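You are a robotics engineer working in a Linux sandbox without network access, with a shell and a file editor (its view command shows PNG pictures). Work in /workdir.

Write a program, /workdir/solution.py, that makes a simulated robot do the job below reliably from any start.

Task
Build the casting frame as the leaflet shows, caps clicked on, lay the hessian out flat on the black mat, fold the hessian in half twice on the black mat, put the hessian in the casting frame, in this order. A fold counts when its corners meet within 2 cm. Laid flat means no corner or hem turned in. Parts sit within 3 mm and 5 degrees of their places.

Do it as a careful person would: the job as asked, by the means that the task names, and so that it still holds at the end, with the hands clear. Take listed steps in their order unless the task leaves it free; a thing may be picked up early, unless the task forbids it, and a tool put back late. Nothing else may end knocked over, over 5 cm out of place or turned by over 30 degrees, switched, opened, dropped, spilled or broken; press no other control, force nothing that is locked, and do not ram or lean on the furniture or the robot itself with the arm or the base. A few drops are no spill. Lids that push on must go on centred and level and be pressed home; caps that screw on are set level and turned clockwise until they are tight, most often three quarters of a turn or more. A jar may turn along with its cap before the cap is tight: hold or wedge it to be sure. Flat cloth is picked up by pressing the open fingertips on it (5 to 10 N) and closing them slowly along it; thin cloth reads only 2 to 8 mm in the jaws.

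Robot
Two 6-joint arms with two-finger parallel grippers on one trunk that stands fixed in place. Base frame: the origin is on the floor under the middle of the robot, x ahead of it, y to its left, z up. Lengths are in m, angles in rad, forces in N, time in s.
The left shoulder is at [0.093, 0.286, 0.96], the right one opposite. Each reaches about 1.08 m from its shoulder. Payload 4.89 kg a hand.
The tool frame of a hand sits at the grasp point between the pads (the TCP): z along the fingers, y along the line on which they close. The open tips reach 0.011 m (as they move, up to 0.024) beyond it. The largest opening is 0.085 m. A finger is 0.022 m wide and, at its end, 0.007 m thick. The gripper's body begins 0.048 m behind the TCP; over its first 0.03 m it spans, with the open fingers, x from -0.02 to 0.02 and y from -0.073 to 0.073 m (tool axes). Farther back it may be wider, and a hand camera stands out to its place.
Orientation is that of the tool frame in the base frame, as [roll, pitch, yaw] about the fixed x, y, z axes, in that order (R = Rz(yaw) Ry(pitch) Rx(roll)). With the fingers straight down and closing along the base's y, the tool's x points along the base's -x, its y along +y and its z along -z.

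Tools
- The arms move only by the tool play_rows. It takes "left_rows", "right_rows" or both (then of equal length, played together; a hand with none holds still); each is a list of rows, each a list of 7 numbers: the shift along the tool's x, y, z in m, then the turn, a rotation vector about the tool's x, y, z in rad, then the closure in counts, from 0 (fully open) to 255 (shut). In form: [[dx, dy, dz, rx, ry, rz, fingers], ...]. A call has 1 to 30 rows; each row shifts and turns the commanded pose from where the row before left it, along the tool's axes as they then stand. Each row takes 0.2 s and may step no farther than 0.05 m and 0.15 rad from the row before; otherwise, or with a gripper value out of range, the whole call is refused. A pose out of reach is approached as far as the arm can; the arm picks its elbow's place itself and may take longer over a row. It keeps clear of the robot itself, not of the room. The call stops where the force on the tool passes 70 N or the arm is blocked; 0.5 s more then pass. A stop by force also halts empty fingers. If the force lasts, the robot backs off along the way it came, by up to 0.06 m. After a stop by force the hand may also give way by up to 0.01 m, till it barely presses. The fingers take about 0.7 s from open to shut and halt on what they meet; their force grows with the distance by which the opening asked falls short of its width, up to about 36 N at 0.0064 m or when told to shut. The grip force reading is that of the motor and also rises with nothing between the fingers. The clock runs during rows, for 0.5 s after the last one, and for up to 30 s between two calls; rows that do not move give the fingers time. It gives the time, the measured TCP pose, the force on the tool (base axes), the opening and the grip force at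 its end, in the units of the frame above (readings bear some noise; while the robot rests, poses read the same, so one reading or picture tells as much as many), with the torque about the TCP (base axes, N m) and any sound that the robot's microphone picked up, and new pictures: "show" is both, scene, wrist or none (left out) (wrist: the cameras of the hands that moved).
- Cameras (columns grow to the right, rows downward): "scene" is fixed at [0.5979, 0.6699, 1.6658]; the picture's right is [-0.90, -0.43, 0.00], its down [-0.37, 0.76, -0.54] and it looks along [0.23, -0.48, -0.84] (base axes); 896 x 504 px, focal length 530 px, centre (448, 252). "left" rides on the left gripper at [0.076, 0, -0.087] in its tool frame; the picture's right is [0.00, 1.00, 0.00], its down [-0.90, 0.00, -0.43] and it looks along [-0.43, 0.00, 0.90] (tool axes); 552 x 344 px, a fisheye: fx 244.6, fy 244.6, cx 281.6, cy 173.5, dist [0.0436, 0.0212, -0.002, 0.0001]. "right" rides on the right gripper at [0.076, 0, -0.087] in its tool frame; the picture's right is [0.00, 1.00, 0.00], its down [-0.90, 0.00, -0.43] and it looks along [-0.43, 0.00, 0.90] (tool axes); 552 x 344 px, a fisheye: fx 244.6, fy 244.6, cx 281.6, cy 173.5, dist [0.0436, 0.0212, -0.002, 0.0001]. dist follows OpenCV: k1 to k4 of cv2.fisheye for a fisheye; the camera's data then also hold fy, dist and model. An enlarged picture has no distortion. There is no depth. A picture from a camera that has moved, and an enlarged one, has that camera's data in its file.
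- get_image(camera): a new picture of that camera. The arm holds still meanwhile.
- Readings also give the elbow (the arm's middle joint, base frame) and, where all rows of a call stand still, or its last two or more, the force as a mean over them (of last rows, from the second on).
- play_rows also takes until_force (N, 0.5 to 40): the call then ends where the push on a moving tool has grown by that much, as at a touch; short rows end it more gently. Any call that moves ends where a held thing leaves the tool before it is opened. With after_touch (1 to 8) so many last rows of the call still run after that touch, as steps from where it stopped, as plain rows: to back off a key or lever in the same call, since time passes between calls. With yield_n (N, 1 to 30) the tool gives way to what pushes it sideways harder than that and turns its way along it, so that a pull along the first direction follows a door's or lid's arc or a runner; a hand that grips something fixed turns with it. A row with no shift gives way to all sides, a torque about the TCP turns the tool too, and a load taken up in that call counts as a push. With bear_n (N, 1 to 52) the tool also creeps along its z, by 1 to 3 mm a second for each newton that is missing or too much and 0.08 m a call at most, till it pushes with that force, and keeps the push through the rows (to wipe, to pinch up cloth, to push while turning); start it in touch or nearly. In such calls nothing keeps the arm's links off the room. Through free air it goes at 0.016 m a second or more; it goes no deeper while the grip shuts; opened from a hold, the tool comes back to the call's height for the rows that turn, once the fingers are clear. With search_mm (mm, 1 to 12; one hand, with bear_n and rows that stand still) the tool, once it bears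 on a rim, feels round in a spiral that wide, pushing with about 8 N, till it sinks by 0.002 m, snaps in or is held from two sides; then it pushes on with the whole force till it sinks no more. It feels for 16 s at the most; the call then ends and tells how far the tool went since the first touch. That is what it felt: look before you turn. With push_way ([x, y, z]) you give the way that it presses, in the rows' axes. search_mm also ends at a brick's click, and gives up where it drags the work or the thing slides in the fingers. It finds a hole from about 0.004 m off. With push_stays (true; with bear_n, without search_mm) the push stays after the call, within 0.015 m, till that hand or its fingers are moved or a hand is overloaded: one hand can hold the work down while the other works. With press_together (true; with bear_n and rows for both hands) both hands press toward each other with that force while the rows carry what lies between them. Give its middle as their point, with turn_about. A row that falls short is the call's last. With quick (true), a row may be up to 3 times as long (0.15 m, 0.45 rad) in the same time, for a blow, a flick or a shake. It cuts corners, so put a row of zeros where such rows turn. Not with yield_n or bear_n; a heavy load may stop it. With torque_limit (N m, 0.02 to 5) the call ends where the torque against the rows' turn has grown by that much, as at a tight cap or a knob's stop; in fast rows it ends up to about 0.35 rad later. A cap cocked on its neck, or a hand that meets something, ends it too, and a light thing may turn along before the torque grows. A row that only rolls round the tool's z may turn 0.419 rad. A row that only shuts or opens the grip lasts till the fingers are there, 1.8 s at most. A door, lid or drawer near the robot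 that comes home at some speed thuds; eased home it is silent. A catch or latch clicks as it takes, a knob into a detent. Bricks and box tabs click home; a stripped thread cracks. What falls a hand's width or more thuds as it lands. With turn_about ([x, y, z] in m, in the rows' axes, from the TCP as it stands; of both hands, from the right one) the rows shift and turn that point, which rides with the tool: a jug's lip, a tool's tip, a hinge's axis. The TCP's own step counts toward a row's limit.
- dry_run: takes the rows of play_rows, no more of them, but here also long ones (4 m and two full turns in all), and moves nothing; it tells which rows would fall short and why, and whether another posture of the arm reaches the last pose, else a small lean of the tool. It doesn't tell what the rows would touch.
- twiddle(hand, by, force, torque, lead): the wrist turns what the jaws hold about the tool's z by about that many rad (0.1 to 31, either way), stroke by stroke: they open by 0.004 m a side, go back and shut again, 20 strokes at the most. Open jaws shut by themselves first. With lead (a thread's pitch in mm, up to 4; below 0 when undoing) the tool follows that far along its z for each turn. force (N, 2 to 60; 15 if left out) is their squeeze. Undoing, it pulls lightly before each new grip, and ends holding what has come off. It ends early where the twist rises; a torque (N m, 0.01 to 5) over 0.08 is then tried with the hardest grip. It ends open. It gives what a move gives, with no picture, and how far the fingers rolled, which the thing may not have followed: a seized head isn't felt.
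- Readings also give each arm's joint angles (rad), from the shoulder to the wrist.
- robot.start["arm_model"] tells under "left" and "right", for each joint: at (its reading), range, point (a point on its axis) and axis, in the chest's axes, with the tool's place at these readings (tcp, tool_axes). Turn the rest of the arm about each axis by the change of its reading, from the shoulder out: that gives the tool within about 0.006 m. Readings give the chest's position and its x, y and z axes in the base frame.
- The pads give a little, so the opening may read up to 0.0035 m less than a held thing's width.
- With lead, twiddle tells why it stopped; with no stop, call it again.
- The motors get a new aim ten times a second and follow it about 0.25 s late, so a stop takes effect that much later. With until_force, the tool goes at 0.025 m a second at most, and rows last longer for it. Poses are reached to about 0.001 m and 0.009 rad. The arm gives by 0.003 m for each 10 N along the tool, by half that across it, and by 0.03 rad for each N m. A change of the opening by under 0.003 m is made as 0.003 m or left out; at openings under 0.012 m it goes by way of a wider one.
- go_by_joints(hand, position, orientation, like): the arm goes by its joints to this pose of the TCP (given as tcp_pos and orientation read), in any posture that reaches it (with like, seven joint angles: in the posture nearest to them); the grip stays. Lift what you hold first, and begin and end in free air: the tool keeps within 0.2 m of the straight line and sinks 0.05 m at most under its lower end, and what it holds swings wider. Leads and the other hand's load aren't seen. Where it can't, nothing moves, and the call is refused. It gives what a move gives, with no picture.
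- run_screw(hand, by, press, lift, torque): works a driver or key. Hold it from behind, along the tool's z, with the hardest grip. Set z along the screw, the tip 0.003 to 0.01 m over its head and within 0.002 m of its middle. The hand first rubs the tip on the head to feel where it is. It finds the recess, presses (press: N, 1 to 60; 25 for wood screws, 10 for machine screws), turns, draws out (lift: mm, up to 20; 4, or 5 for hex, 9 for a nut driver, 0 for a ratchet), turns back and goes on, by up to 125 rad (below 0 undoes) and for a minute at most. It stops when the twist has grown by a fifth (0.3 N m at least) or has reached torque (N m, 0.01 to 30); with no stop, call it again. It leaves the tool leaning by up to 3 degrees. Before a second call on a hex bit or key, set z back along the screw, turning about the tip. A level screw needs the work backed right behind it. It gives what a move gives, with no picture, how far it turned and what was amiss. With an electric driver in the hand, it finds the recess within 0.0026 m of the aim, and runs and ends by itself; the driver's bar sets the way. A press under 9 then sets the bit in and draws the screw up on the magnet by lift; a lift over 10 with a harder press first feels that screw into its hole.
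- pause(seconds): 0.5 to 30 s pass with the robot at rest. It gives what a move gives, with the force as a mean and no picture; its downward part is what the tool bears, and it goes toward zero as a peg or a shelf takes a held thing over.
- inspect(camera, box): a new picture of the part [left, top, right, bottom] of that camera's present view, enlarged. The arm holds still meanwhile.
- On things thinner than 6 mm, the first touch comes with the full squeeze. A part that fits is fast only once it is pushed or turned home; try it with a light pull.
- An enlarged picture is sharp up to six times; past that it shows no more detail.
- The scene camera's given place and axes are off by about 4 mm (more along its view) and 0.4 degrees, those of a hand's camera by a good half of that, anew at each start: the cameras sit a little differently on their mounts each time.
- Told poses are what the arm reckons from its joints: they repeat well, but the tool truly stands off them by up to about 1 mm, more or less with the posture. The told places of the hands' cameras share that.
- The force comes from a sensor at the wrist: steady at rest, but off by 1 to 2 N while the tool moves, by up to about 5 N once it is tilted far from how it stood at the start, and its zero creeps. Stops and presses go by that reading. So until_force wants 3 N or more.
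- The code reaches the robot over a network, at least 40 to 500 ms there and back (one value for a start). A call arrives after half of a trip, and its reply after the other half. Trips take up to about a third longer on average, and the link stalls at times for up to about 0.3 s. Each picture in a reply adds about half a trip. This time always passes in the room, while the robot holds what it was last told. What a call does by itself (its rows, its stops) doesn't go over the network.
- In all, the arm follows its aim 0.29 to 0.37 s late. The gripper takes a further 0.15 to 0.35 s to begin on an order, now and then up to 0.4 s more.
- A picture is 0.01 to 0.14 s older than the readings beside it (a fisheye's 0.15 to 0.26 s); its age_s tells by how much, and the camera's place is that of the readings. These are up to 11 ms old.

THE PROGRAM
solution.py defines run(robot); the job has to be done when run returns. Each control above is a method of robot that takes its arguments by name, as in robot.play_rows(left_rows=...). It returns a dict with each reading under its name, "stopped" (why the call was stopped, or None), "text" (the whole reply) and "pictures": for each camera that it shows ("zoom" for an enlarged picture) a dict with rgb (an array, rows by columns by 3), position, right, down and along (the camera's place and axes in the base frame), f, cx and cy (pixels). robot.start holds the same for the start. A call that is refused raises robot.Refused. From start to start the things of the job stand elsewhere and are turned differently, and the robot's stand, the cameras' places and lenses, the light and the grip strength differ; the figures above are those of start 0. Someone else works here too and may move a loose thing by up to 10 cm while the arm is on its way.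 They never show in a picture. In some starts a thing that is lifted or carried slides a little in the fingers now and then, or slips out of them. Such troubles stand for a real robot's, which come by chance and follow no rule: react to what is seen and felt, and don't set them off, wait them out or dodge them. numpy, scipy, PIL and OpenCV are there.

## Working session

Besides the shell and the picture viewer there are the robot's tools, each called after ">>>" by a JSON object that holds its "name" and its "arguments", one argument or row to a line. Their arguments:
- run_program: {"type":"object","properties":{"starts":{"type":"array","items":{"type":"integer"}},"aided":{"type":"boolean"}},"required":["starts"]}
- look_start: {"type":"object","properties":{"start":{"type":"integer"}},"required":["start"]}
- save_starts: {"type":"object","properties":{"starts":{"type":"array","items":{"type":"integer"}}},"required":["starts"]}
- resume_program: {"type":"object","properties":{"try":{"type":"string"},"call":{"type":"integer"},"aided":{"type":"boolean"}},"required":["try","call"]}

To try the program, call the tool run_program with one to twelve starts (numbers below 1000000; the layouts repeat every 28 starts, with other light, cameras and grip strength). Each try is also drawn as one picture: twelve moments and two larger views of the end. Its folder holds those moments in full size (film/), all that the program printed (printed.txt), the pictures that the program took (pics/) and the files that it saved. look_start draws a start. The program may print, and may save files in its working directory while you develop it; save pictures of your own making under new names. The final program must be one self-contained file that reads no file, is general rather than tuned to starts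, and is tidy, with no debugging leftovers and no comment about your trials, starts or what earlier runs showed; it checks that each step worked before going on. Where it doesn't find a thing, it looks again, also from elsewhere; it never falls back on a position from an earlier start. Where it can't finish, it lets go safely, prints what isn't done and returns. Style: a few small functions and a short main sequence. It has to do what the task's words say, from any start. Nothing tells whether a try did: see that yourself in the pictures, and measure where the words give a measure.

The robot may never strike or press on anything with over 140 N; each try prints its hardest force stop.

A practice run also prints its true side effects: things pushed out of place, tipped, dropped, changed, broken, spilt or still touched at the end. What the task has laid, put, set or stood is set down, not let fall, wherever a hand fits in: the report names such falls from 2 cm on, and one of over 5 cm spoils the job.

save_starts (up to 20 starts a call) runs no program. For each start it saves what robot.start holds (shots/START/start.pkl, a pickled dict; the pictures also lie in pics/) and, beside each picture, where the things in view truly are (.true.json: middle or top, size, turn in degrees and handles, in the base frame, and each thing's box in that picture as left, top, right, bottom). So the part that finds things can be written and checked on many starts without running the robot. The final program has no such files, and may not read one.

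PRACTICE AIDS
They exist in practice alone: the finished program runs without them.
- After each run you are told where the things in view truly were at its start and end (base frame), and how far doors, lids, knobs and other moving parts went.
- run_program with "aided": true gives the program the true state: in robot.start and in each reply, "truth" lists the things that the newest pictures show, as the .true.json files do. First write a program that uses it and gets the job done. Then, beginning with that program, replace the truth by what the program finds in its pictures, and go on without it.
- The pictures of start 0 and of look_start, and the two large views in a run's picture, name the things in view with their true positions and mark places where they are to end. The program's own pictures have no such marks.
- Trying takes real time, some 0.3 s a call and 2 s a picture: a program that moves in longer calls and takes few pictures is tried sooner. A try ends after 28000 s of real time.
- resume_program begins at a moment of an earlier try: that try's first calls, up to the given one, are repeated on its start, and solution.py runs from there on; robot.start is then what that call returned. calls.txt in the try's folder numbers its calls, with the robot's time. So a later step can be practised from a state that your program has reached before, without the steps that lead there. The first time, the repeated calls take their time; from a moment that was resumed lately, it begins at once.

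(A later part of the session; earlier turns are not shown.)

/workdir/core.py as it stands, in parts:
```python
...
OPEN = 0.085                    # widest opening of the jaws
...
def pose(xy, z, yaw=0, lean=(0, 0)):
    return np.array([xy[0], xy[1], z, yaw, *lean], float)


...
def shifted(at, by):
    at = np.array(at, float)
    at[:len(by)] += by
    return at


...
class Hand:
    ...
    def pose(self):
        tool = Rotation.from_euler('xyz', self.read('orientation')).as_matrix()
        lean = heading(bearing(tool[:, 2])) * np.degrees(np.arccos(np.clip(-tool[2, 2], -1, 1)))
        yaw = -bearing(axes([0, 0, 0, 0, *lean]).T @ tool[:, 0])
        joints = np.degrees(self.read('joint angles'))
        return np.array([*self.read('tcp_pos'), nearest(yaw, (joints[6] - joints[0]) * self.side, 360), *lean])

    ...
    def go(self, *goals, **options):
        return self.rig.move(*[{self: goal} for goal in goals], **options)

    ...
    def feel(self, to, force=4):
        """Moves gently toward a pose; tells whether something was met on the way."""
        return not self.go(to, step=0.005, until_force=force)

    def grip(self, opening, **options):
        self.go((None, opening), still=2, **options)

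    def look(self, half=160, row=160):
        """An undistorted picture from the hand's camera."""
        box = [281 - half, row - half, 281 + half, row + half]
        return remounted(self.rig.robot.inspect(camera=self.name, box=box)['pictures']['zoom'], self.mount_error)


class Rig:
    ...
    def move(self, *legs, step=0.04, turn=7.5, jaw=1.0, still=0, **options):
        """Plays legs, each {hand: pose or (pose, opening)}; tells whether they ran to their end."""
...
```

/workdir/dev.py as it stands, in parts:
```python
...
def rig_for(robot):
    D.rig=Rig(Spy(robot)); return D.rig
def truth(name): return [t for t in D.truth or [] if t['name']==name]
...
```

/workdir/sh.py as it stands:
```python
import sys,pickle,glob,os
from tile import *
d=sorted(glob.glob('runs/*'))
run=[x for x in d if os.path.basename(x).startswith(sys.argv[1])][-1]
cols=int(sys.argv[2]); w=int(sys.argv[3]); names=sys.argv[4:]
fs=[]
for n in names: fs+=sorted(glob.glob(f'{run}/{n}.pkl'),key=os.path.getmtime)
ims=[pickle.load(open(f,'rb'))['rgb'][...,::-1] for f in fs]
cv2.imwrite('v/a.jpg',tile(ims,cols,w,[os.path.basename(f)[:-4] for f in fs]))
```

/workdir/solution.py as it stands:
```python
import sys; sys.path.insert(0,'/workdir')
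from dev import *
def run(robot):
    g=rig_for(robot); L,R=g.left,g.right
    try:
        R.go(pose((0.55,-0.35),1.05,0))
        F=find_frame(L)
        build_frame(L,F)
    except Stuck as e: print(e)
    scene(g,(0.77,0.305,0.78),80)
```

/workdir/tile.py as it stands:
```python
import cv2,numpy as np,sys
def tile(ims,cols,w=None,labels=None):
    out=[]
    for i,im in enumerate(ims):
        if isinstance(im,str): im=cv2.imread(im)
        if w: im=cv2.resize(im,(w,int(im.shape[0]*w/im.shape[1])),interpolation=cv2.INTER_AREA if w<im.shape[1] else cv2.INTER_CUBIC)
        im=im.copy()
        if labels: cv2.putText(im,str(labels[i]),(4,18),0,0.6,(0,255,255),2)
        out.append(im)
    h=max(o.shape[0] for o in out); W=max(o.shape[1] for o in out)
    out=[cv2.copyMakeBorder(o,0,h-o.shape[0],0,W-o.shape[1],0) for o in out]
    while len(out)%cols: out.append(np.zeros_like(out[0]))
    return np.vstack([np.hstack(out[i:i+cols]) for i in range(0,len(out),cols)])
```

View /workdir/start0/pics/000_scene.png

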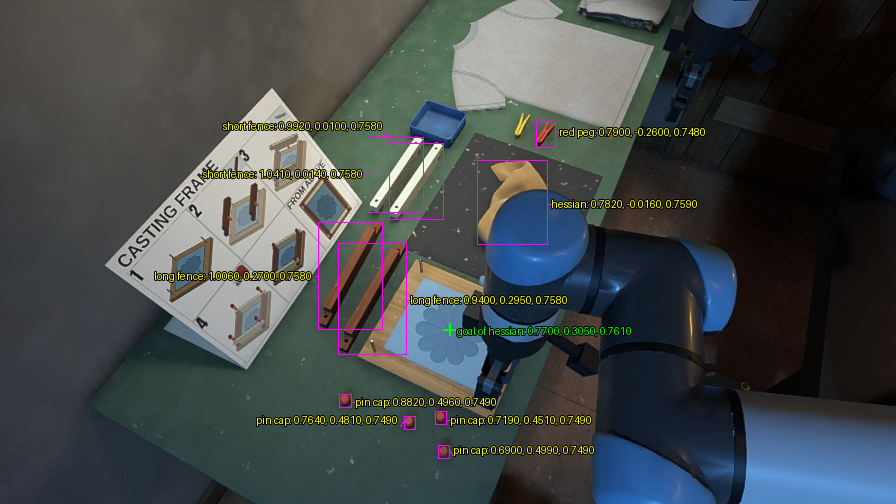

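```bash
cd /workdir && cat t_lay.py; cat m.py | head -120; tail -30 runs/025_start9/log.txt; ls runs/025_start9 runs/016_start10
```

```text
from m import *
def pinch(g,h,c,az,yaw,din=0.029,dout=0.004,F=6):
    u=heading(az); w=din+dout; p=np.array(c)+u*(din-w/2)
    g.go(h,(pose(p,0.83,yaw),w),pose(p,0.773,yaw)); g.touch(h); t=g.state['time_s']
    g.go(h,(None,0),jaw=0.003,still=2,bear_n=F); g.st(h,'pinch %.1f'%(g.state['time_s']-t))
def W(g,x,z,w,lean=0,yc=-0.015,yl=-135,yr=-45,side=0,op=None):
    return {g.left:(pose((x,yc+w/2),z,yl,(lean,-side)),op),g.right:(pose((x,yc-w/2),z,yr,(lean,side)),op)}
def clear_and_look(g,name):
    L,R=g.left,g.right
    g.move({L:shifted(L.pose,(0,0,0.06)),R:shifted(R.pose,(0,0,0.06))},{L:pose((0.62,0.3),0.95,L.pose[3]),R:pose((0.68,-0.14),0.95,0)})
    g.top(name)
def corners(g): return np.array(hes(g.robot.get_image(camera='right'))['own_corners'])
import numpy as np, cv2, pickle, os, time
from scipy.spatial.transform import Rotation
from lib import project,rays,onplane,ortho,hes
np.set_printoptions(precision=4,suppress=True,linewidth=200)
rad=np.radians
def unit(v): v=np.asarray(v,float); return v/np.linalg.norm(v)
def heading(deg): return np.array([np.cos(rad(deg)),np.sin(rad(deg))])
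def pose(xy,z,yaw=0,lean=(0,0)): return np.array([xy[0],xy[1],z,yaw,*lean],float)
def axes(P):
    return (Rotation.from_rotvec([P[5],-P[4],0],degrees=True)*Rotation.from_euler('z',P[3],degrees=True)).as_matrix()@np.diag([-1.,1,-1])
def counts(w): return int(np.clip(round((0.0853-w)/0.000334),0,255))
class Hand:
    def __init__(s,rig,name):
        s.rig,s.name=rig,name; s.side=1 if name=='left' else -1; s.base=np.array([0.06,0.42*s.side,0.96])
        w=s.read('grip_width'); s.opening=w if w>0.0075 and s.read('gripper_force')<5 else 0.
    def read(s,k): return s.rig.state[f'{s.name}_{k}']
    @property
    def pose(s):
        R=Rotation.from_euler('xyz',s.read('orientation')).as_matrix(); z=R[:,2]
        lean=z[:2]/max(np.linalg.norm(z[:2]),1e-9)*np.degrees(np.arctan2(np.linalg.norm(z[:2]),-z[2]))
        U=axes([0,0,0,0,*lean]).T@R; yaw=-np.degrees(np.arctan2(U[1,0],U[0,0]))
        q=s.read('joint angles'); guess=np.degrees(q[6]-q[0])*s.side
        return np.array([*s.read('tcp_pos'),guess+(yaw-guess+180)%360-180,*lean])
    def slack(s,P):
        z=axes(P)[:,2]; w=P[:3]-0.242*z-s.base; r=np.hypot(*w[:2])
        a=np.arctan2(w[1],w[0])+s.side*np.arcsin(0.001*0+OFF/r); e=np.array([np.cos(a),np.sin(a),0]); n=np.array([-e[1],e[0],0])
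        v=w-0.1*unit(np.cross(z,n)); return 0.817-np.hypot(v@e,v[2])
    def reachable(s,P,margin=0.008):
        P=np.array(P,float); out=unit((P[:3]-s.base)[:2])
        while s.slack(P)<margin and np.hypot(*P[4:6])<65: P[4:6]+=0.5*out
        return P
OFF=0.134
class Rig:
    def __init__(s,robot):
        s.robot=robot; s.state=robot.start; s.left=Hand(s,'left'); s.right=Hand(s,'right'); s.t0=time.time()
    def move(s,*legs,step=0.04,turn=7.5,still=0,**kw):
        """legs: dicts hand -> pose or (pose,opening)"""
        hands=list({h:0 for leg in legs for h in leg}); way={h:[np.r_[h.pose,h.opening]] for h in hands}
        for leg in legs:
            goal={}
            for h in hands:
                t=leg.get(h); P,w=t if isinstance(t,tuple) else (t,None)
                goal[h]=np.r_[way[h][-1][:6] if P is None else h.reachable(P),way[h][-1][6] if w is None else w]
            n=leg_rows=max(int(np.ceil(max(np.linalg.norm(d[:3])/step,np.linalg.norm(d[3:6])/turn,abs(d[6])/kw.get('jaw',1),1e-3))) for d in (goal[h]-way[h][-1] for h in hands))
            for h in hands:
                a=way[h][-1]
                for i in range(1,n+1):
                    q=a+(goal[h]-a)*i/n; way[h].append(np.r_[h.reachable(q[:6],0.004),q[6]])
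        kw.pop('jaw',0); rows={}
        for h in hands:
            way[h]+=[way[h][-1]]*still
            rows[h]=[[*map(float,axes(a).T@(b-a)[:3]),*map(float,Rotation.from_matrix(axes(a).T@axes(b)).as_rotvec()),counts(b[6])] for a,b in zip(way[h],way[h][1:])]
            h.opening=way[h][-1][6]
        for i in range(0,len(rows[hands[0]]),30):
            s.state=s.robot.play_rows(**{h.name+'_rows':r[i:i+30] for h,r in rows.items()},**kw)
            short=[(k,v) for k,v in s.state.items() if 'reach' in k or 'short' in k]
            if short: print('   SHORT',short)
            if s.state['stopped'] and 'as much as was asked' not in s.state['stopped']: print('   STOP',s.state['stopped'])
            if s.state['stopped'] or short: return False
        return True
    def go(s,h,*ps,**kw): return s.move(*[{h:p} for p in ps],**kw)
    def st(s,h,tag=''):
        print(f"{tag} t={s.state['time_s']} ({time.time()-s.t0:.0f}) {h.name} {np.round(h.pose[:3],4)} {np.round(h.pose[3:],2)} F{h.read('force')} T{h.read('ft_torque')} w={h.read('grip_width')} {h.read('gripper_force')}")
    def save(s,name,rep,key):
        p=dict(rep['pictures'][key]); p['read']={k:v for k,v in s.state.items() if k not in('pictures','text','arm_model','truth')}
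        pickle.dump(p,open(name+'.pkl','wb')); t=hes(rep)
        if t and getattr(s,'cloth',True):
            c=np.array(t['own_corners']); print('    ',name,t['own_corners'],t['lies_open'],t['top_z'],np.round(np.linalg.norm(c-np.roll(c,-1,0),axis=1),3))
        return p
    def pic(s,cam,name): return s.save(name,s.robot.get_image(camera=cam),cam)
    def zoom(s,cam,box,name): return s.save(name,s.robot.inspect(camera=cam,box=[int(b) for b in box]),'zoom')
    def near(s,h,name,r=70): s.st(h,name); return s.zoom(h.name,[281-r,205-r,281+r,205+r],name)
    def scene(s,name,P=(0.785,-0.015,0.78),r=100):
        if not hasattr(s,'sc'): s.sc=s.robot.get_image(camera='scene')['pictures']['scene']
        u,v=project(s.sc,P); return s.zoom('scene',[max(0,u-r*1.3),max(0,v-r),min(895,u+r*1.3),min(503,v+r)],name)
    def top(s,name,h=None,r=135):
        h=h or s.right; s.go(h,(pose((0.75,-0.02),0.98),0.085)); return s.zoom(h.name,[281-r,150-r,281+r,150+r],name)
    def touch(s,h,z=0.75,F=4):
        P=h.pose; P[2]=z; return not s.go(h,P,step=0.004,until_force=F)
def shifted(P,d):
    P=np.array(P,float); P[:len(d)]+=d; return P
[17 p8 32s] fence [  0.9587   0.302  -89.7817] [  0.9583   0.3336   0.7771 -89.8972   0.       0.    ] 0.0260
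[20 p8 38s] gripped L[0.9588 0.3341 0.7768][-89.9   0.    0.1] F[0.4, 0.1, 0.7] T[0.03, 0.03, 0.02] w=0.018
[23 p9 45s] in hand [ 1.5067  1.685  -3.0192] [0.2803 0.1225 0.     1.0424 0.     0.3921] [([0.772, 0.212, 0.85], 0), ([0.994, 0.303, 0.758], 0)]
[27 p9 50s] above L[0.7368 0.2127 0.8575][-0.1 -0.1 -0.2] F[0.3, -0.1, -0.9] T[0.03, 0.06, -0.01] w=0.018 [ 0.7364  0.2131  0.7956 -0.1452  0.      0.    ]
[28 p9 54s] down L[0.7355 0.2126 0.795 ][-0.1 -0.1 -0.1] F[0.1, 0.0, 2.5] T[-0.03, 0.3, 0.03] w=0.018 [ 0.7364  0.2131  0.7956 -0.1452  0.      0.    ] [([0.987, 0.039, 0.758], 0), ([1.03, 0.02, 0.758], 0)]
[34 p11 67s] fence [  0.9951   0.3038 -90.7812] [  0.9934   0.3355   0.7772 -90.7181   5.9995  -0.0752] 0.0283
[37 p11 73s] gripped L[0.9944 0.3356 0.778 ][-90.9   6.2  -0.1] F[-0.1, 0.3, 2.6] T[0.01, -0.05, 0.0] w=0.018
[40 p12 81s] in hand [ -0.2566   2.1461 -10.9165] [0.3853 0.2741 0.     0.8947 0.     0.654 ] [([0.769, 0.212, 0.776], 0), ([0.772, 0.399, 0.85], 1)]
[44 p12 86s] above L[0.7395 0.4005 0.8581][-0.5  0.3  0.4] F[0.0, 0.1, -0.8] T[0.0, 0.01, 0.0] w=0.018 [ 0.7386  0.3999  0.7956 -0.1452  0.      0.    ]
[45 p12 88s] down L[0.7397 0.4003 0.8414][-0.4  0.5  0.4] F[0.2, 0.0, 1.1] T[-0.03, -0.03, -0.03] w=0.018 [ 0.7386  0.3999  0.7956 -0.1452  0.      0.    ] [([0.987, 0.039, 0.758], 0), ([1.03, 0.02, 0.758], 0)]
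[46 p12 93s] jiggled L[0.7375 0.3988 0.8274][ 0.  -0.5 -0.5] F[0.8, -2.6, -0.4] T[-0.05, 0.03, -0.11] w=0.018
[47 p12 95s] down L[0.7374 0.3987 0.795 ][ 0.  -0.3 -0.2] F[-0.4, -3.6, 0.3] T[-0.01, 0.3, 0.01] w=0.018 [ 0.7386  0.3999  0.7956 -0.1452  0.      0.    ] [([0.987, 0.039, 0.758], 0), ([1.03, 0.02, 0.758], 0)]
[53 p14 109s] fence [  0.9873   0.0408 -95.335 ] [  0.9825   0.0585   0.778  -95.3103  19.9142  -1.851 ] 0.0331
[56 p14 116s] gripped L[0.9835 0.0578 0.7776][-95.3  21.1  -2. ] F[0.8, 0.6, -0.6] T[-0.02, 0.06, -0.02] w=0.018
[59 p15 123s] in hand [0.8988 0.3342 7.1726] [0.1537 0.4353 0.     1.3401 0.     1.126 ] [([0.661, 0.305, 0.85], 0), ([1.03, 0.02, 0.758], 0)]
[63 p15 128s] above L[0.6614 0.3249 0.8391][-90.   -0.1   0.3] F[0.2, 0.1, -0.6] T[0.0, 0.01, 0.0] w=0.018 [  0.6615   0.3246   0.7956 -90.1452   0.       0.    ]
[64 p15 131s] down L[0.6615 0.3241 0.7949][-90.3  -0.   -0.2] F[-0.5, -1.0, 1.7] T[0.03, -0.02, 0.01] w=0.018 [  0.6615   0.3246   0.7956 -90.1452   0.       0.    ] [([0.662, 0.306, 0.776], 0), ([1.03, 0.02, 0.758], 0)]
[70 p17 144s] fence [  1.0303   0.0215 -90.1117] [  1.02     0.0807   0.7787 -90.1542  30.9999  -0.0834] 0.0359
[73 p17 152s] gripped L[1.0215 0.0812 0.7788][-90.5  31.   -0.4] F[1.3, 0.3, 0.0] T[0.08, 0.13, -0.04] w=0.018
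[76 p17 159s] set down L[0.9375 0.3657 0.78  ][-89.9  -0.   -0.1] F[0.4, 0.0, 1.1] T[0.09, 0.03, -0.01] w=0.018
[82 p19 172s] fence [  0.9382   0.3065 -90.1948] [  0.9376   0.323    0.7771 -90.1768   0.      -0.    ] 0.0260
[85 p19 179s] gripped L[0.9381 0.3235 0.7775][-90.   -0.1  -0. ] F[0.7, 0.5, 0.5] T[-0.08, 0.06, 0.01] w=0.018
[88 p20 183s] in hand [-0.5104  1.371  -4.6208] [0.3454 0.2348 0.     0.9411 0.     1.4111] [([0.662, 0.306, 0.776], 0), ([0.878, 0.304, 0.85], 0)]
[92 p20 189s] above L[0.8785 0.3219 0.84  ][-90.   -0.   -0.4] F[0.4, 0.1, -0.2] T[0.01, 0.03, 0.01] w=0.018 [  0.8789   0.3226   0.7956 -90.1452   0.       0.    ]
[93 p20 192s] down L[0.8784 0.3232 0.7954][-90.   -0.1   0.1] F[-0.1, -0.1, 1.8] T[0.04, 0.02, 0.01] w=0.018 [  0.8789   0.3226   0.7956 -90.1452   0.       0.    ] [([0.662, 0.306, 0.776], 0), ([0.879, 0.305, 0.776], 0)]
[99 p22 203s] cap [0.6627 0.4507 0.7486] -90
[106 p22 213s] gripped L[0.663  0.451  0.7677][-90.1  -0.4  -0.1] F[0.7, 0.2, 0.6] T[0.0, 0.08, 0.01] w=0.0176
[114 p23 226s]    * {'heard': 'snap'}
[114 p23 226s] touch L[0.6616 0.2125 0.8218][-90.1   0.   -0. ] F[-0.2, -1.6, -1.2] T[-0.05, 0.12, -0.02] w=0.0176 [  0.6619   0.2137   0.8211 -90.1032   0.       0.    ]
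[115 p23 228s] press L[0.6618 0.2132 0.8181][-90.2   0.1  -0.2] F[-8.3, -3.7, 25.4] T[-0.06, 0.26, -0.02] w=0.0176 [  0.6619   0.2137   0.8211 -90.1032   0.       0.    ]
runs/016_start10:
a0.pkl
a1.pkl
a2.pkl
a3.pkl
a4.pkl
a5.pkl
calls.txt
film
film.png
pics
printed.txt
solution.py

runs/025_start9:
calls.txt
film
film.png
log.txt
p001.pkl
p002.pkl
p003.pkl
p004.pkl
p005.pkl
p006.pkl
p007.pkl
p008.pkl
p009.pkl
p010.pkl
p011.pkl
p012.pkl
p013.pkl
p014.pkl
p015.pkl
p016.pkl
p017.pkl
p018.pkl
p019.pkl
p020.pkl
p021.pkl
p022.pkl
p023.pkl
p024.pkl
p025.pkl
p026.pkl
p027.pkl
p028.pkl
p029.pkl
p030.pkl
p031.pkl
p032.pkl
p033.pkl
p034.pkl
p035.pkl
p036.pkl
p037.pkl
p038.pkl
p039.pkl
p040.pkl
p041.pkl
p042.pkl
p043.pkl
p044.pkl
p045.pkl
p046.pkl
p047.pkl
p048.pkl
p049.pkl
p050.pkl
p051.pkl
p052.pkl
p053.pkl
p054.pkl
p055.pkl
pics
printed.txt
solution.py
```

```bash
cd /workdir && cat runs/016_start10/solution.py runs/016_start10/printed.txt; cat runs/018_start10/solution.py; cat shots/0/pics/000_scene.true.json | python3 -c "
import json,sys
d=json.load(sys.stdin)
for t in (d if isinstance(d,list) else d.get('things',d)):
    if 'hess' in str(t): print(t)
"; python3 sh.py 016 3 500 'a*'
```

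```text
import sys,os,time; sys.path.insert(0,'/workdir')
from t_lay import *
def run(robot):
    g=Rig(robot); L,R=g.left,g.right
    V=lambda x,z,w,lean=0,**k: W(g,x,z,w,lean,yl=-45,yr=-135,**k)
    g.move({L:pose((0.68,0.02),0.92,-80),R:pose((0.79,-0.15),0.92,20)},V(0.64,1.07,0.20),step=0.025)
    g.move(V(0.64,1.07,0.26),step=0.003,until_force=3); g.st(L);g.st(R); w=L.pose[1]-R.pose[1]-0.004; print(w); g.pic('right','a0')
    g.move(V(0.61,1.04,w),step=0.01,still=4); g.pic('right','a1')
    g.move(V(0.61,1.02,w),V(0.68,0.985,w),V(0.76,0.90,w),V(0.83,0.83,w),V(0.885,0.80,w),step=0.014)
    g.pic('right','a2')
    g.move(V(0.89,0.785,w)); 
    g.move(V(0.89,0.785,w,op=0.05),still=3); g.near(L,'a3');g.near(R,'a4')
    clear_and_look(g,'a5')
 t=30.6 (23) left [0.6401 0.1002 1.0688] [-44.78  -0.47  -0.15] F[0.1, -2.2, -0.4] T[-0.02, 0.02, 0.0] w=0.002 37.1
 t=30.6 (23) right [ 0.6399 -0.1295  1.0699] [-135.08    0.23    0.1 ] F[0.2, 2.3, -0.6] T[0.03, 0.04, 0.07] w=0.0016 37.7
0.2257
     a0 [[0.613, 0.13, 0.805], [0.641, -0.107, 0.79], [0.638, -0.133, 1.057], [0.643, 0.096, 1.045]] 0.14 1.058 [0.239 0.268 0.229 0.244]
     a1 [[0.578, 0.129, 0.774], [0.612, -0.11, 0.758], [0.608, -0.131, 1.027], [0.614, 0.092, 1.015]] 0.14 1.027 [0.242 0.27  0.223 0.246]
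     a2 [[0.638, 0.115, 0.743], [0.646, -0.132, 0.745], [0.883, -0.13, 0.788], [0.889, 0.094, 0.777]] 0.96 0.788 [0.247 0.241 0.224 0.254]
a3 t=44.1 (55) left [0.8901 0.0975 0.7853] [-45.07   0.1   -0.06] F[0.3, -0.6, -0.8] T[0.09, 0.04, 0.01] w=0.05 0.1
     a3 [[0.64, 0.114, 0.743], [0.648, -0.133, 0.744], [0.921, -0.138, 0.743], [0.905, 0.099, 0.752]] 0.99 0.752 [0.247 0.273 0.238 0.266]
a4 t=44.1 (56) right [ 0.89   -0.128   0.7847] [-134.91   -0.31    0.15] F[-0.1, 0.2, -0.4] T[-0.02, -0.01, 0.0] w=0.0496 0.0
     a4 [[0.64, 0.114, 0.743], [0.648, -0.133, 0.744], [0.921, -0.138, 0.743], [0.905, 0.099, 0.752]] 0.99 0.752 [0.247 0.273 0.238 0.266]
     a5 [[0.64, 0.114, 0.743], [0.648, -0.133, 0.744], [0.921, -0.138, 0.743], [0.905, 0.099, 0.752]] 0.99 0.752 [0.247 0.273 0.238 0.266]
import sys,os,time; sys.path.insert(0,'/workdir')
from t_lay import *
def run(robot):
    g=Rig(robot); L,R=g.left,g.right
    g.go(L,shifted(L.pose,(0,0,0.04)))
    pinch(g,L,(0.916,0.108),-135,-45); g.go(L,shifted(L.pose,(0,0,0.006)))
    g.go(R,pose((0.85,-0.17),0.88,-135))
    pinch(g,R,(0.921,-0.138),135,-135); g.pic('right','a0')
    a={L:L.pose,R:R.pose}; b={L:pose((0.667,0.101),0.78,-135),R:pose((0.675,-0.121),0.78,-45)}
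    legs=[]
    for s in np.linspace(0,1,11)[1:]:
        k=(1-np.cos(np.pi*s))/2; k=0.5*k+0.5*s
        legs.append({h:shifted(a[h]+(b[h]-a[h])*k,(0,-0.003*h.side*np.sin(np.pi*s),0.095*np.sin(np.pi*s))) for h in a})
    g.move(*legs[:5],step=0.015); g.scene('a1'); g.move(*legs[5:],step=0.015); g.scene('a2'); g.st(L); g.st(R)
    g.move({L:(None,0.05),R:(None,0.05)},still=3); g.near(L,'a3');g.near(R,'a4')
    clear_and_look(g,'a5')
{'name': 'hessian', 'centre': [0.782, -0.016, 0.759], 'corners': [[0.804, 0.091, 0.768], [0.679, -0.031, 0.743], [0.784, -0.144, 0.762], [0.867, -0.114, 0.743]], 'top_z': 0.798, 'own_corners': [[0.764, 0.093, 0.743], [0.796, -0.004, 0.743], [0.867, -0.114, 0.743], [0.679, -0.031, 0.743]], 'lies_open': 0.35, 'box': [477, 160, 547, 244]}
```

View /workdir/v/a.jpg

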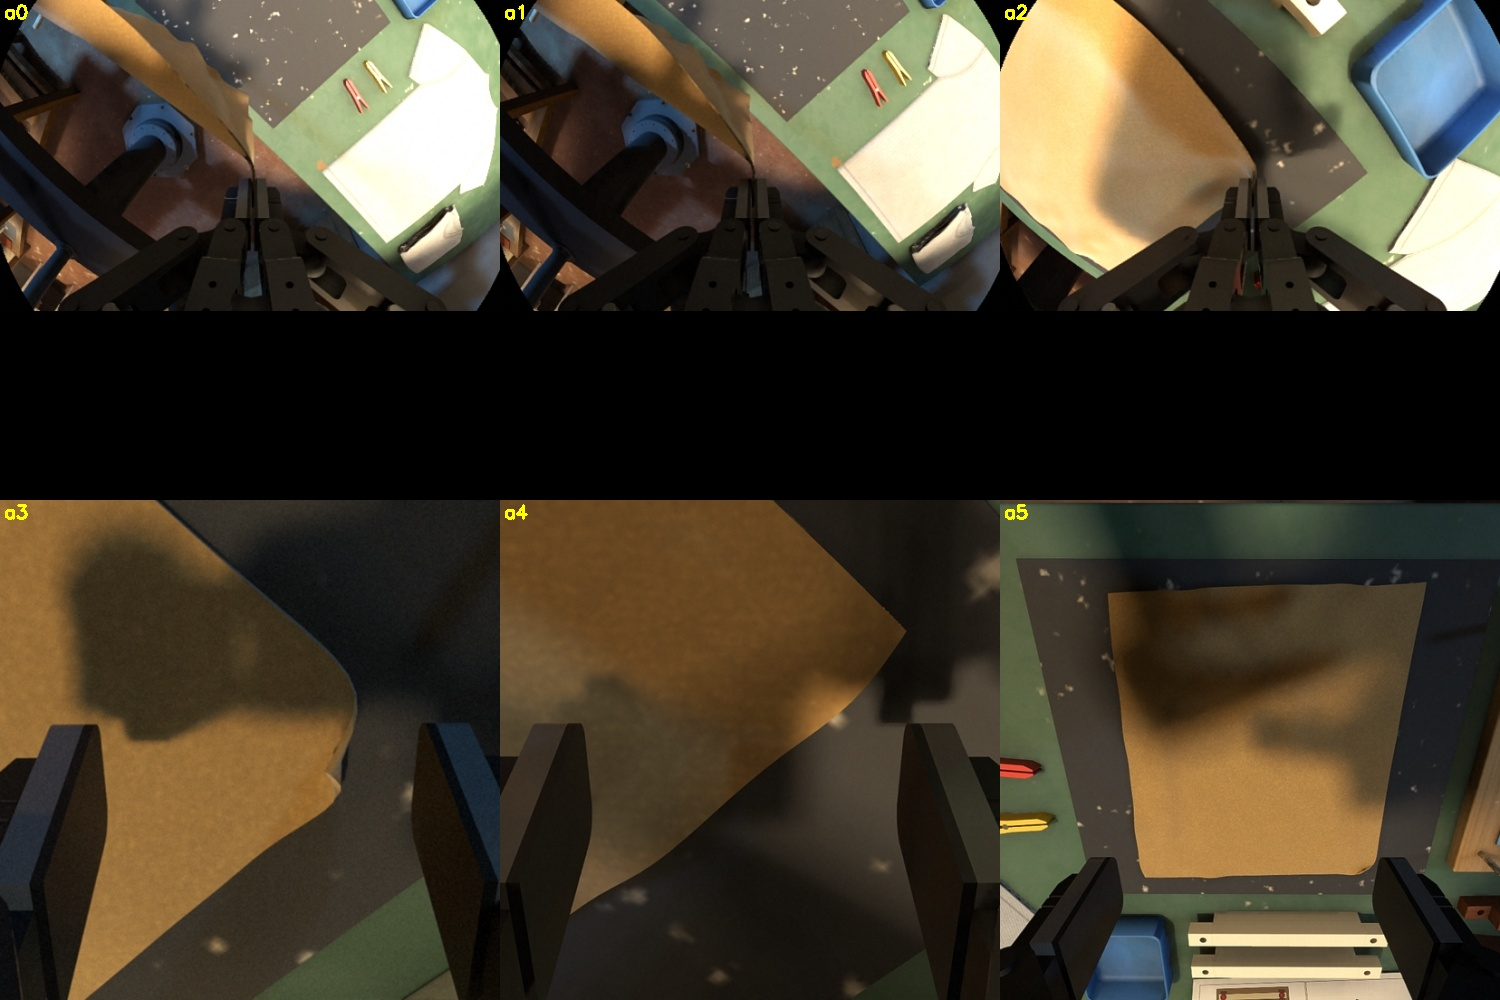

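```bash
cd /workdir && cat > x.py <<'EOF'
from dev import *
TOUCH=0.7665
def hes(g=None):
    if g is not None: g.robot.get_image(camera='scene')
    return truth('hessian')[0]
def C(g=None): return np.array(hes(g)['own_corners'])
def rep(g,tag,fresh=False):
    h=hes(g if fresh else None); print(tag,h['own_corners'],h['lies_open'],h['top_z'])
def pinch(h,p,yaw,w,F=6,jaw=0.003):
    h.go((pose(p,0.82,yaw),w),pose(p,0.774,yaw)); h.feel(pose(p,0.75,yaw),4)
    z=h.pose[2]; h.grip(0,jaw=jaw,bear_n=F); print('pinch',h.name,'z %.4f %.4f'%(z,h.pose[2]),'w',h.width)
def near(h): return h.look(70,205)
def top(g):
    L,R=g.left,g.right
    g.move({L:shifted(L.pose,(0,0,0.06)),R:shifted(R.pose,(0,0,0.06))},{L:pose((0.62,0.3),0.95,L.pose[3]),R:(pose((0.75,-0.02),0.98,0),OPEN)},still=2)
    return R.look(135,150)
def arc(a,b,peak,n=10):
    legs=[]
    for s in np.linspace(0,1,n+1)[1:]:
        k=0.25*(1-np.cos(np.pi*s))+0.5*s
        legs.append({h:shifted(a[h]+(b[h]-a[h])*k,(0,0,peak*np.sin(np.pi*s))) for h in a})
    return legs
EOF
cat > solution.py <<'EOF'
import sys; sys.path.insert(0,'/workdir')
from x import *
def run(robot):
    g=rig_for(robot); L,R=g.left,g.right
    c=C(g); rep(g,'start')
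    din,dout,side=0.030,0.004,0.011
    w=din+dout
    pinch(L,c[0,:2]+(din-w/2,-side),-90,w); near(L)
    L.go(shifted(L.pose,(0,0,0.005)))
    R.go(pose((0.68,-0.14),0.9,90))
    pinch(R,c[1,:2]+(din-w/2,side),90,w); near(R); rep(g,'pinched')
    a={L:L.pose,R:R.pose}; b={L:pose((0.895,L.pose[1]-0.003),0.78,-90),R:pose((0.90,R.pose[1]-0.003),0.78,90)}
    g.move(*arc(a,b,0.095),step=0.015,still=1); near(L); near(R); rep(g,'over'); print(L.pose,R.pose)
    g.move({L:(None,0.05),R:(None,0.05)},still=3); near(L); near(R); rep(g,'open')
    top(g); rep(g,'end')
EOF
```

```text
(no output)
```

>>> {"name": "resume_program", "arguments": {
  "try": "016_start10",
  "call": 21,
  "aided": true
}}

```text
start 10: the program ran to its end; ended at 88 s after 19 calls; force stops 0; side effects: none; picture: runs/026_start10/film.png
truly, at the start (base frame, m): long fence middle [0.953, 0.342, 0.758], turned -88.0 degrees; short fence middle [0.98, 0.02, 0.758], turned -90.0 degrees; long fence middle [1.017, 0.282, 0.758], turned -96.0 degrees; short fence middle [1.03, 0.02, 0.758], turned -90.0 degrees; pin cap middle [0.634, 0.468, 0.749], turned 38.0 degrees; pin cap middle [0.753, 0.497, 0.749], turned 8.0 degrees; pin cap middle [0.811, 0.475, 0.749], turned 1.0 degrees; pin cap middle [0.893, 0.449, 0.749], turned -10.0 degrees; hessian middle [0.782, -0.016, 0.759], its own corners [[0.764, 0.093, 0.743], [0.796, -0.004, 0.743], [0.867, -0.114, 0.743], [0.679, -0.031, 0.743]], 35% lying open; black mat top [0.785, -0.015, 0.742], turned -90.0 degrees; casting frame top [0.77, 0.305, 0.761], turned -90.0 degrees; red peg middle [0.79, -0.26, 0.748], turned -95.0 degrees; yellow peg middle [0.85, -0.26, 0.748], turned -86.0 degrees
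truly, at the end (base frame, m): long fence middle [0.953, 0.342, 0.758], turned -88.0 degrees; short fence middle [0.98, 0.02, 0.758], turned -90.0 degrees; long fence middle [1.017, 0.282, 0.758], turned -96.0 degrees; short fence middle [1.03, 0.02, 0.758], turned -90.0 degrees; pin cap middle [0.634, 0.468, 0.749], turned 38.0 degrees; pin cap middle [0.753, 0.497, 0.749], turned 8.0 degrees; pin cap middle [0.811, 0.475, 0.749], turned 1.0 degrees; pin cap middle [0.893, 0.449, 0.749], turned -10.0 degrees; hessian middle [0.78, -0.014, 0.743], its own corners [[0.64, 0.114, 0.743], [0.658, -0.129, 0.753], [0.92, -0.138, 0.743], [0.904, 0.099, 0.752]], 100% lying open; black mat top [0.785, -0.015, 0.742], turned -90.0 degrees; casting frame top [0.77, 0.305, 0.761], turned -90.0 degrees; red peg middle [0.79, -0.26, 0.748], turned -95.0 degrees; yellow peg middle [0.85, -0.26, 0.748], turned -86.0 degrees; blue tin middle [1.03, -0.17, 0.757], turned -90.0 degrees
start [[0.64, 0.114, 0.743], [0.648, -0.133, 0.744], [0.921, -0.138, 0.743], [0.905, 0.099, 0.752]] 0.99 0.752
pinch left z 0.7661 0.7670 w 0.0016
pinch right z 0.7665 0.7672 w 0.0004
pinched [[0.64, 0.114, 0.743], [0.663, -0.126, 0.743], [0.92, -0.138, 0.743], [0.904, 0.099, 0.752]] 0.99 0.752
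over [[0.64, 0.114, 0.743], [0.658, -0.129, 0.753], [0.92, -0.138, 0.743], [0.904, 0.099, 0.752]] 1.0 0.753
[  0.6709   0.1025   0.8023 -89.8735  -0.2061   0.1141] [ 0.6781 -0.1232  0.7962 89.9886  0.2058 -0.1719]
open [[0.64, 0.114, 0.743], [0.658, -0.129, 0.753], [0.92, -0.138, 0.743], [0.904, 0.099, 0.752]] 1.0 0.753
end [[0.64, 0.114, 0.743], [0.658, -0.129, 0.753], [0.92, -0.138, 0.743], [0.904, 0.099, 0.752]] 1.0 0.753
```

```bash
cd /workdir && cat runs/026*/log.txt; python3 sh.py 026 4 380 'p*'
```

```text
[6 p2 24s]    * {'stopped': 'stopped in row 1 (left hand): the held thing left the tool; the commanded pose is now the measured one', 'stopped in row 1 (left hand)': 'the held thing left the tool; the commanded pose is now the measured one'}
[12 p3 50s]    * {'stopped': 'stopped in row 4 (right hand): the held thing left the tool; the commanded pose is now the measured one', 'stopped in row 4 (right hand)': 'the held thing left the tool; the commanded pose is now the measured one'}
```

View /workdir/v/a.jpg

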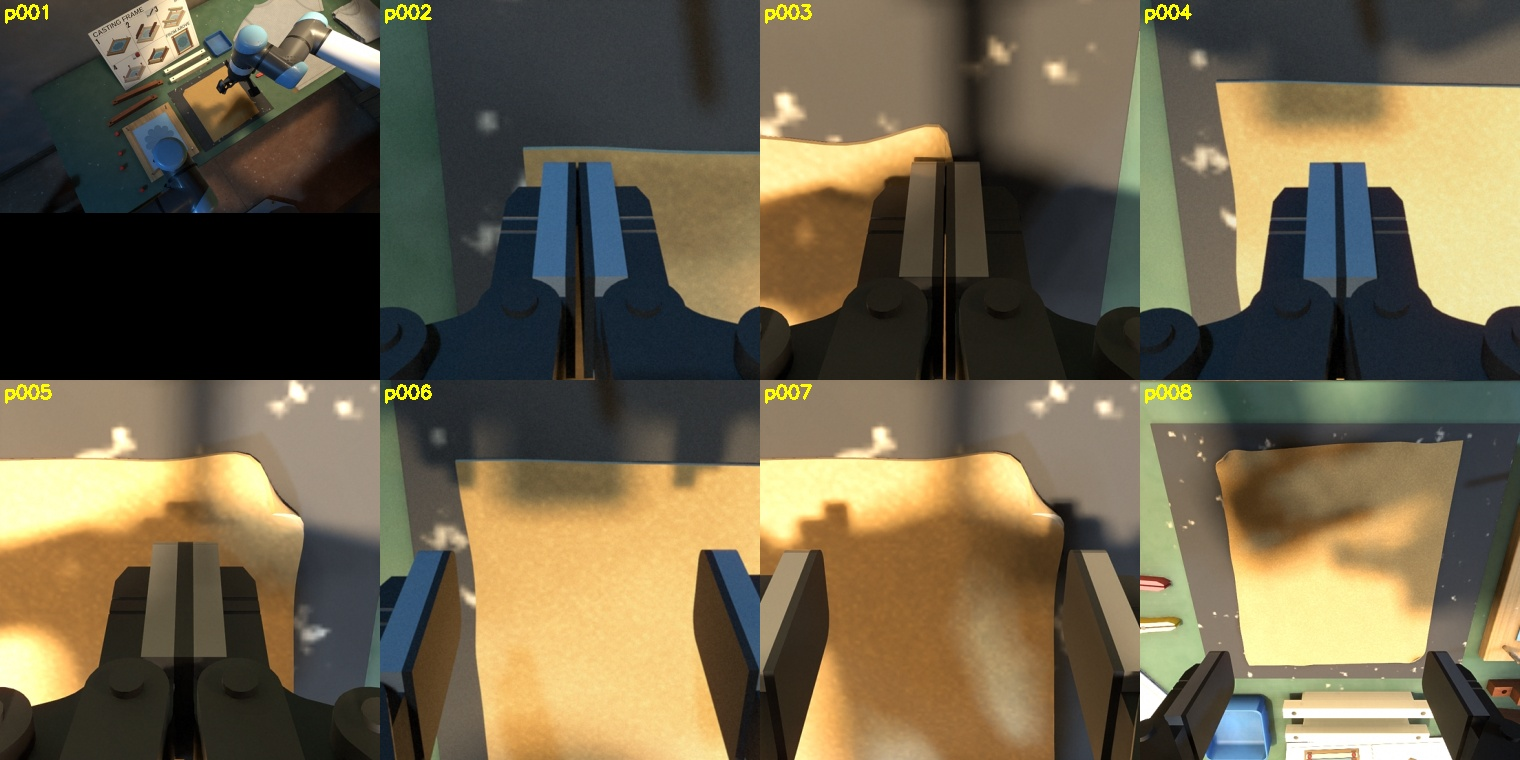

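```bash
cd /workdir && cat >> x.py <<'EOF'
def pinch(h,p,yaw,w,F=6,jaw=0.003,lift=0.012):
    h.go((pose(p,0.80,yaw),w),pose(p,0.774,yaw),still=1); h.feel(pose(p,0.75,yaw),4)
    z=h.pose[2]; ok=h.go((None,0),still=2,jaw=jaw,bear_n=F); w0=h.width
    if not ok: h.go((None,0),still=2)
    h.go(shifted(h.pose,(0,0,lift)),step=0.006,still=1)
    print('pinch',h.name,'z %.4f'%z,'w',w0,h.width,ok); return h.width>0.0008
EOF
cat > solution.py <<'EOF'
import sys; sys.path.insert(0,'/workdir')
from x import *
def run(robot):
    g=rig_for(robot); L,R=g.left,g.right
    c=C(g); rep(g,'start')
    dout,w,side=-0.005,0.03,0.013
    pinch(L,c[0,:2]+(w/2-dout,-side),-90,w); near(L)
    R.go(pose((0.68,-0.14),0.9,90))
    pinch(R,c[1,:2]+(w/2-dout,side),90,w); near(R); rep(g,'pinched')
    a={L:L.pose,R:R.pose}; b={L:pose((0.89,L.pose[1]-0.003),0.78,-90),R:pose((0.895,R.pose[1]-0.003),0.78,90)}
    g.move(*arc(a,b,0.095),step=0.015,still=1); near(L); near(R); rep(g,'over'); print(L.pose,R.pose)
    g.move({L:(None,0.05),R:(None,0.05)},still=3); near(L); near(R); rep(g,'open')
    top(g); rep(g,'end')
EOF
```

```text
(no output)
```

>>> {"name": "resume_program", "arguments": {
  "try": "016_start10",
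  "call": 21,
  "aided": true
}}

```text
start 10: the program ran to its end; ended at 94 s after 20 calls; force stops 0; side effects: none; picture: runs/027_start10/film.png
truly, at the start (base frame, m): long fence middle [0.953, 0.342, 0.758], turned -88.0 degrees; short fence middle [0.98, 0.02, 0.758], turned -90.0 degrees; long fence middle [1.017, 0.282, 0.758], turned -96.0 degrees; short fence middle [1.03, 0.02, 0.758], turned -90.0 degrees; pin cap middle [0.634, 0.468, 0.749], turned 38.0 degrees; pin cap middle [0.753, 0.497, 0.749], turned 8.0 degrees; pin cap middle [0.811, 0.475, 0.749], turned 1.0 degrees; pin cap middle [0.893, 0.449, 0.749], turned -10.0 degrees; hessian middle [0.782, -0.016, 0.759], its own corners [[0.764, 0.093, 0.743], [0.796, -0.004, 0.743], [0.867, -0.114, 0.743], [0.679, -0.031, 0.743]], 35% lying open; black mat top [0.785, -0.015, 0.742], turned -90.0 degrees; casting frame top [0.77, 0.305, 0.761], turned -90.0 degrees; red peg middle [0.79, -0.26, 0.748], turned -95.0 degrees; yellow peg middle [0.85, -0.26, 0.748], turned -86.0 degrees
truly, at the end (base frame, m): long fence middle [0.953, 0.342, 0.758], turned -88.0 degrees; short fence middle [0.98, 0.02, 0.758], turned -90.0 degrees; long fence middle [1.017, 0.282, 0.758], turned -96.0 degrees; short fence middle [1.03, 0.02, 0.758], turned -90.0 degrees; pin cap middle [0.634, 0.468, 0.749], turned 38.0 degrees; pin cap middle [0.753, 0.497, 0.749], turned 8.0 degrees; pin cap middle [0.811, 0.475, 0.749], turned 1.0 degrees; pin cap middle [0.893, 0.449, 0.749], turned -10.0 degrees; hessian middle [0.781, -0.014, 0.743], its own corners [[0.641, 0.114, 0.743], [0.647, -0.134, 0.744], [0.921, -0.138, 0.743], [0.905, 0.099, 0.752]], 99% lying open; black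 mat top [0.785, -0.015, 0.742], turned -90.0 degrees; casting frame top [0.77, 0.305, 0.761], turned -90.0 degrees; red peg middle [0.79, -0.26, 0.748], turned -95.0 degrees; yellow peg middle [0.85, -0.26, 0.748], turned -86.0 degrees; blue tin middle [1.03, -0.17, 0.757], turned -90.0 degrees
start [[0.64, 0.114, 0.743], [0.648, -0.133, 0.744], [0.921, -0.138, 0.743], [0.905, 0.099, 0.752]] 0.99 0.752
pinch left z 0.7665 w 0.0016 0.0 True
pinch right z 0.7668 w 0.0 0.0 True
pinched [[0.641, 0.114, 0.743], [0.647, -0.134, 0.744], [0.921, -0.138, 0.743], [0.905, 0.099, 0.752]] 0.99 0.752
over [[0.641, 0.114, 0.743], [0.647, -0.134, 0.744], [0.921, -0.138, 0.743], [0.905, 0.099, 0.752]] 0.99 0.752
[  0.8899   0.0982   0.78   -89.931   -0.0235   0.1719] [ 0.8942 -0.1232  0.7812 90.2747  0.0329  0.2293]
open [[0.641, 0.114, 0.743], [0.647, -0.134, 0.744], [0.921, -0.138, 0.743], [0.905, 0.099, 0.752]] 0.99 0.752
end [[0.641, 0.114, 0.743], [0.647, -0.134, 0.744], [0.921, -0.138, 0.743], [0.905, 0.099, 0.752]] 0.99 0.752
```

```bash
cd /workdir && cut -c1-150 runs/027*/log.txt; python3 sh.py 027 4 380 'p*'
```

```text
(no output)
```

View /workdir/v/a.jpg

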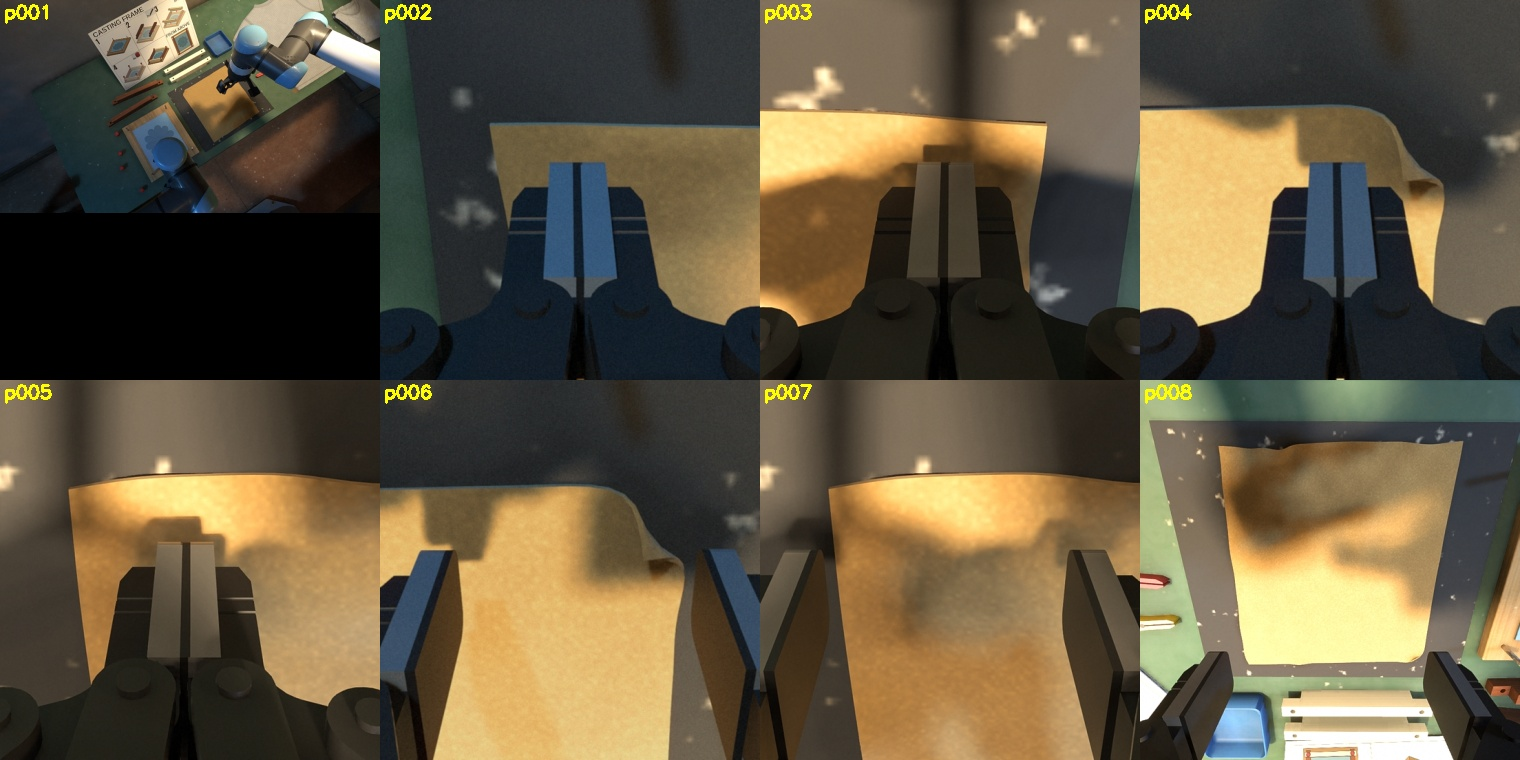

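```bash
cd /workdir && cat > solution.py <<'EOF'
import sys; sys.path.insert(0,'/workdir')
from x import *
def run(robot):
    g=rig_for(robot); L,R=g.left,g.right
    R.go(pose((0.70,-0.1),0.9,90))
    for (x,y,yaw,w,F) in [(0.668,-0.118,90,0.03,10),(0.673,-0.118,90,0.04,6),(0.67,-0.06,90,0.04,10),(0.675,0.0,90,0.05,6),(0.78,-0.11,0,0.04,6),(0.78,-0.03,45,0.03,6),(0.85,-0.03,-45,0.03,6),(0.76,0.04,0,0.04,3)]:
        print(x,y,yaw,w,F,end=' '); pinch(R,(x,y),yaw,w,F); near(R)
        R.go((shifted(R.pose,(0,0,-0.006)),0.05),still=1); R.go(shifted(R.pose,(0,0,0.03)))
    top(g); rep(g,'end')
EOF
```

```text
(no output)
```

>>> {"name": "resume_program", "arguments": {
  "try": "016_start10",
  "call": 21,
  "aided": true
}}

```text
start 10: the program ran to its end; ended at 178 s after 59 calls; force stops 0; side effects: none; picture: runs/028_start10/film.png
truly, at the start (base frame, m): long fence middle [0.953, 0.342, 0.758], turned -88.0 degrees; short fence middle [0.98, 0.02, 0.758], turned -90.0 degrees; long fence middle [1.017, 0.282, 0.758], turned -96.0 degrees; short fence middle [1.03, 0.02, 0.758], turned -90.0 degrees; pin cap middle [0.634, 0.468, 0.749], turned 38.0 degrees; pin cap middle [0.753, 0.497, 0.749], turned 8.0 degrees; pin cap middle [0.811, 0.475, 0.749], turned 1.0 degrees; pin cap middle [0.893, 0.449, 0.749], turned -10.0 degrees; hessian middle [0.782, -0.016, 0.759], its own corners [[0.764, 0.093, 0.743], [0.796, -0.004, 0.743], [0.867, -0.114, 0.743], [0.679, -0.031, 0.743]], 35% lying open; black mat top [0.785, -0.015, 0.742], turned -90.0 degrees; casting frame top [0.77, 0.305, 0.761], turned -90.0 degrees; red peg middle [0.79, -0.26, 0.748], turned -95.0 degrees; yellow peg middle [0.85, -0.26, 0.748], turned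 -86.0 degrees
truly, at the end (base frame, m): long fence middle [0.953, 0.342, 0.758], turned -88.0 degrees; short fence middle [0.98, 0.02, 0.758], turned -90.0 degrees; long fence middle [1.017, 0.282, 0.758], turned -96.0 degrees; short fence middle [1.03, 0.02, 0.758], turned -90.0 degrees; pin cap middle [0.634, 0.468, 0.749], turned 38.0 degrees; pin cap middle [0.753, 0.497, 0.749], turned 8.0 degrees; pin cap middle [0.811, 0.475, 0.749], turned 1.0 degrees; pin cap middle [0.893, 0.449, 0.749], turned -10.0 degrees; hessian middle [0.77, -0.022, 0.746], its own corners [[0.637, 0.099, 0.743], [0.638, -0.12, 0.743], [0.898, -0.147, 0.743], [0.888, 0.077, 0.752]], 84% lying open; black mat top [0.785, -0.015, 0.742], turned -90.0 degrees; casting frame top [0.77, 0.305, 0.761], turned -90.0 degrees; red peg middle [0.79, -0.26, 0.748], turned -95.0 degrees; yellow peg middle [0.85, -0.26, 0.748], turned -86.0 degrees; blue tin middle [1.03, -0.17, 0.757], turned -90.0 degrees
0.668 -0.118 90 0.03 10 pinch right z 0.7670 w 0.0 0.0 True
0.673 -0.118 90 0.04 6 pinch right z 0.7659 w 0.008 0.002 True
0.67 -0.06 90 0.04 10 pinch right z 0.7657 w 0.0028 0.0028 True
0.675 0.0 90 0.05 6 pinch right z 0.7642 w 0.0024 0.0024 True
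0.78 -0.11 0 0.04 6 pinch right z 0.7659 w 0.002 0.002 True
0.78 -0.03 45 0.03 6 pinch right z 0.7665 w 0.0 0.0 True
0.85 -0.03 -45 0.03 6 pinch right z 0.7665 w 0.002 0.002 True
0.76 0.04 0 0.04 3 pinch right z 0.7653 w 0.0 0.0 True
end [[0.637, 0.099, 0.743], [0.638, -0.12, 0.743], [0.898, -0.147, 0.743], [0.888, 0.077, 0.752]] 0.84 0.766
```

```bash
cd /workdir && cut -c1-150 runs/028*/log.txt; python3 sh.py 028 5 300 'p*'
```

```text
(no output)
```

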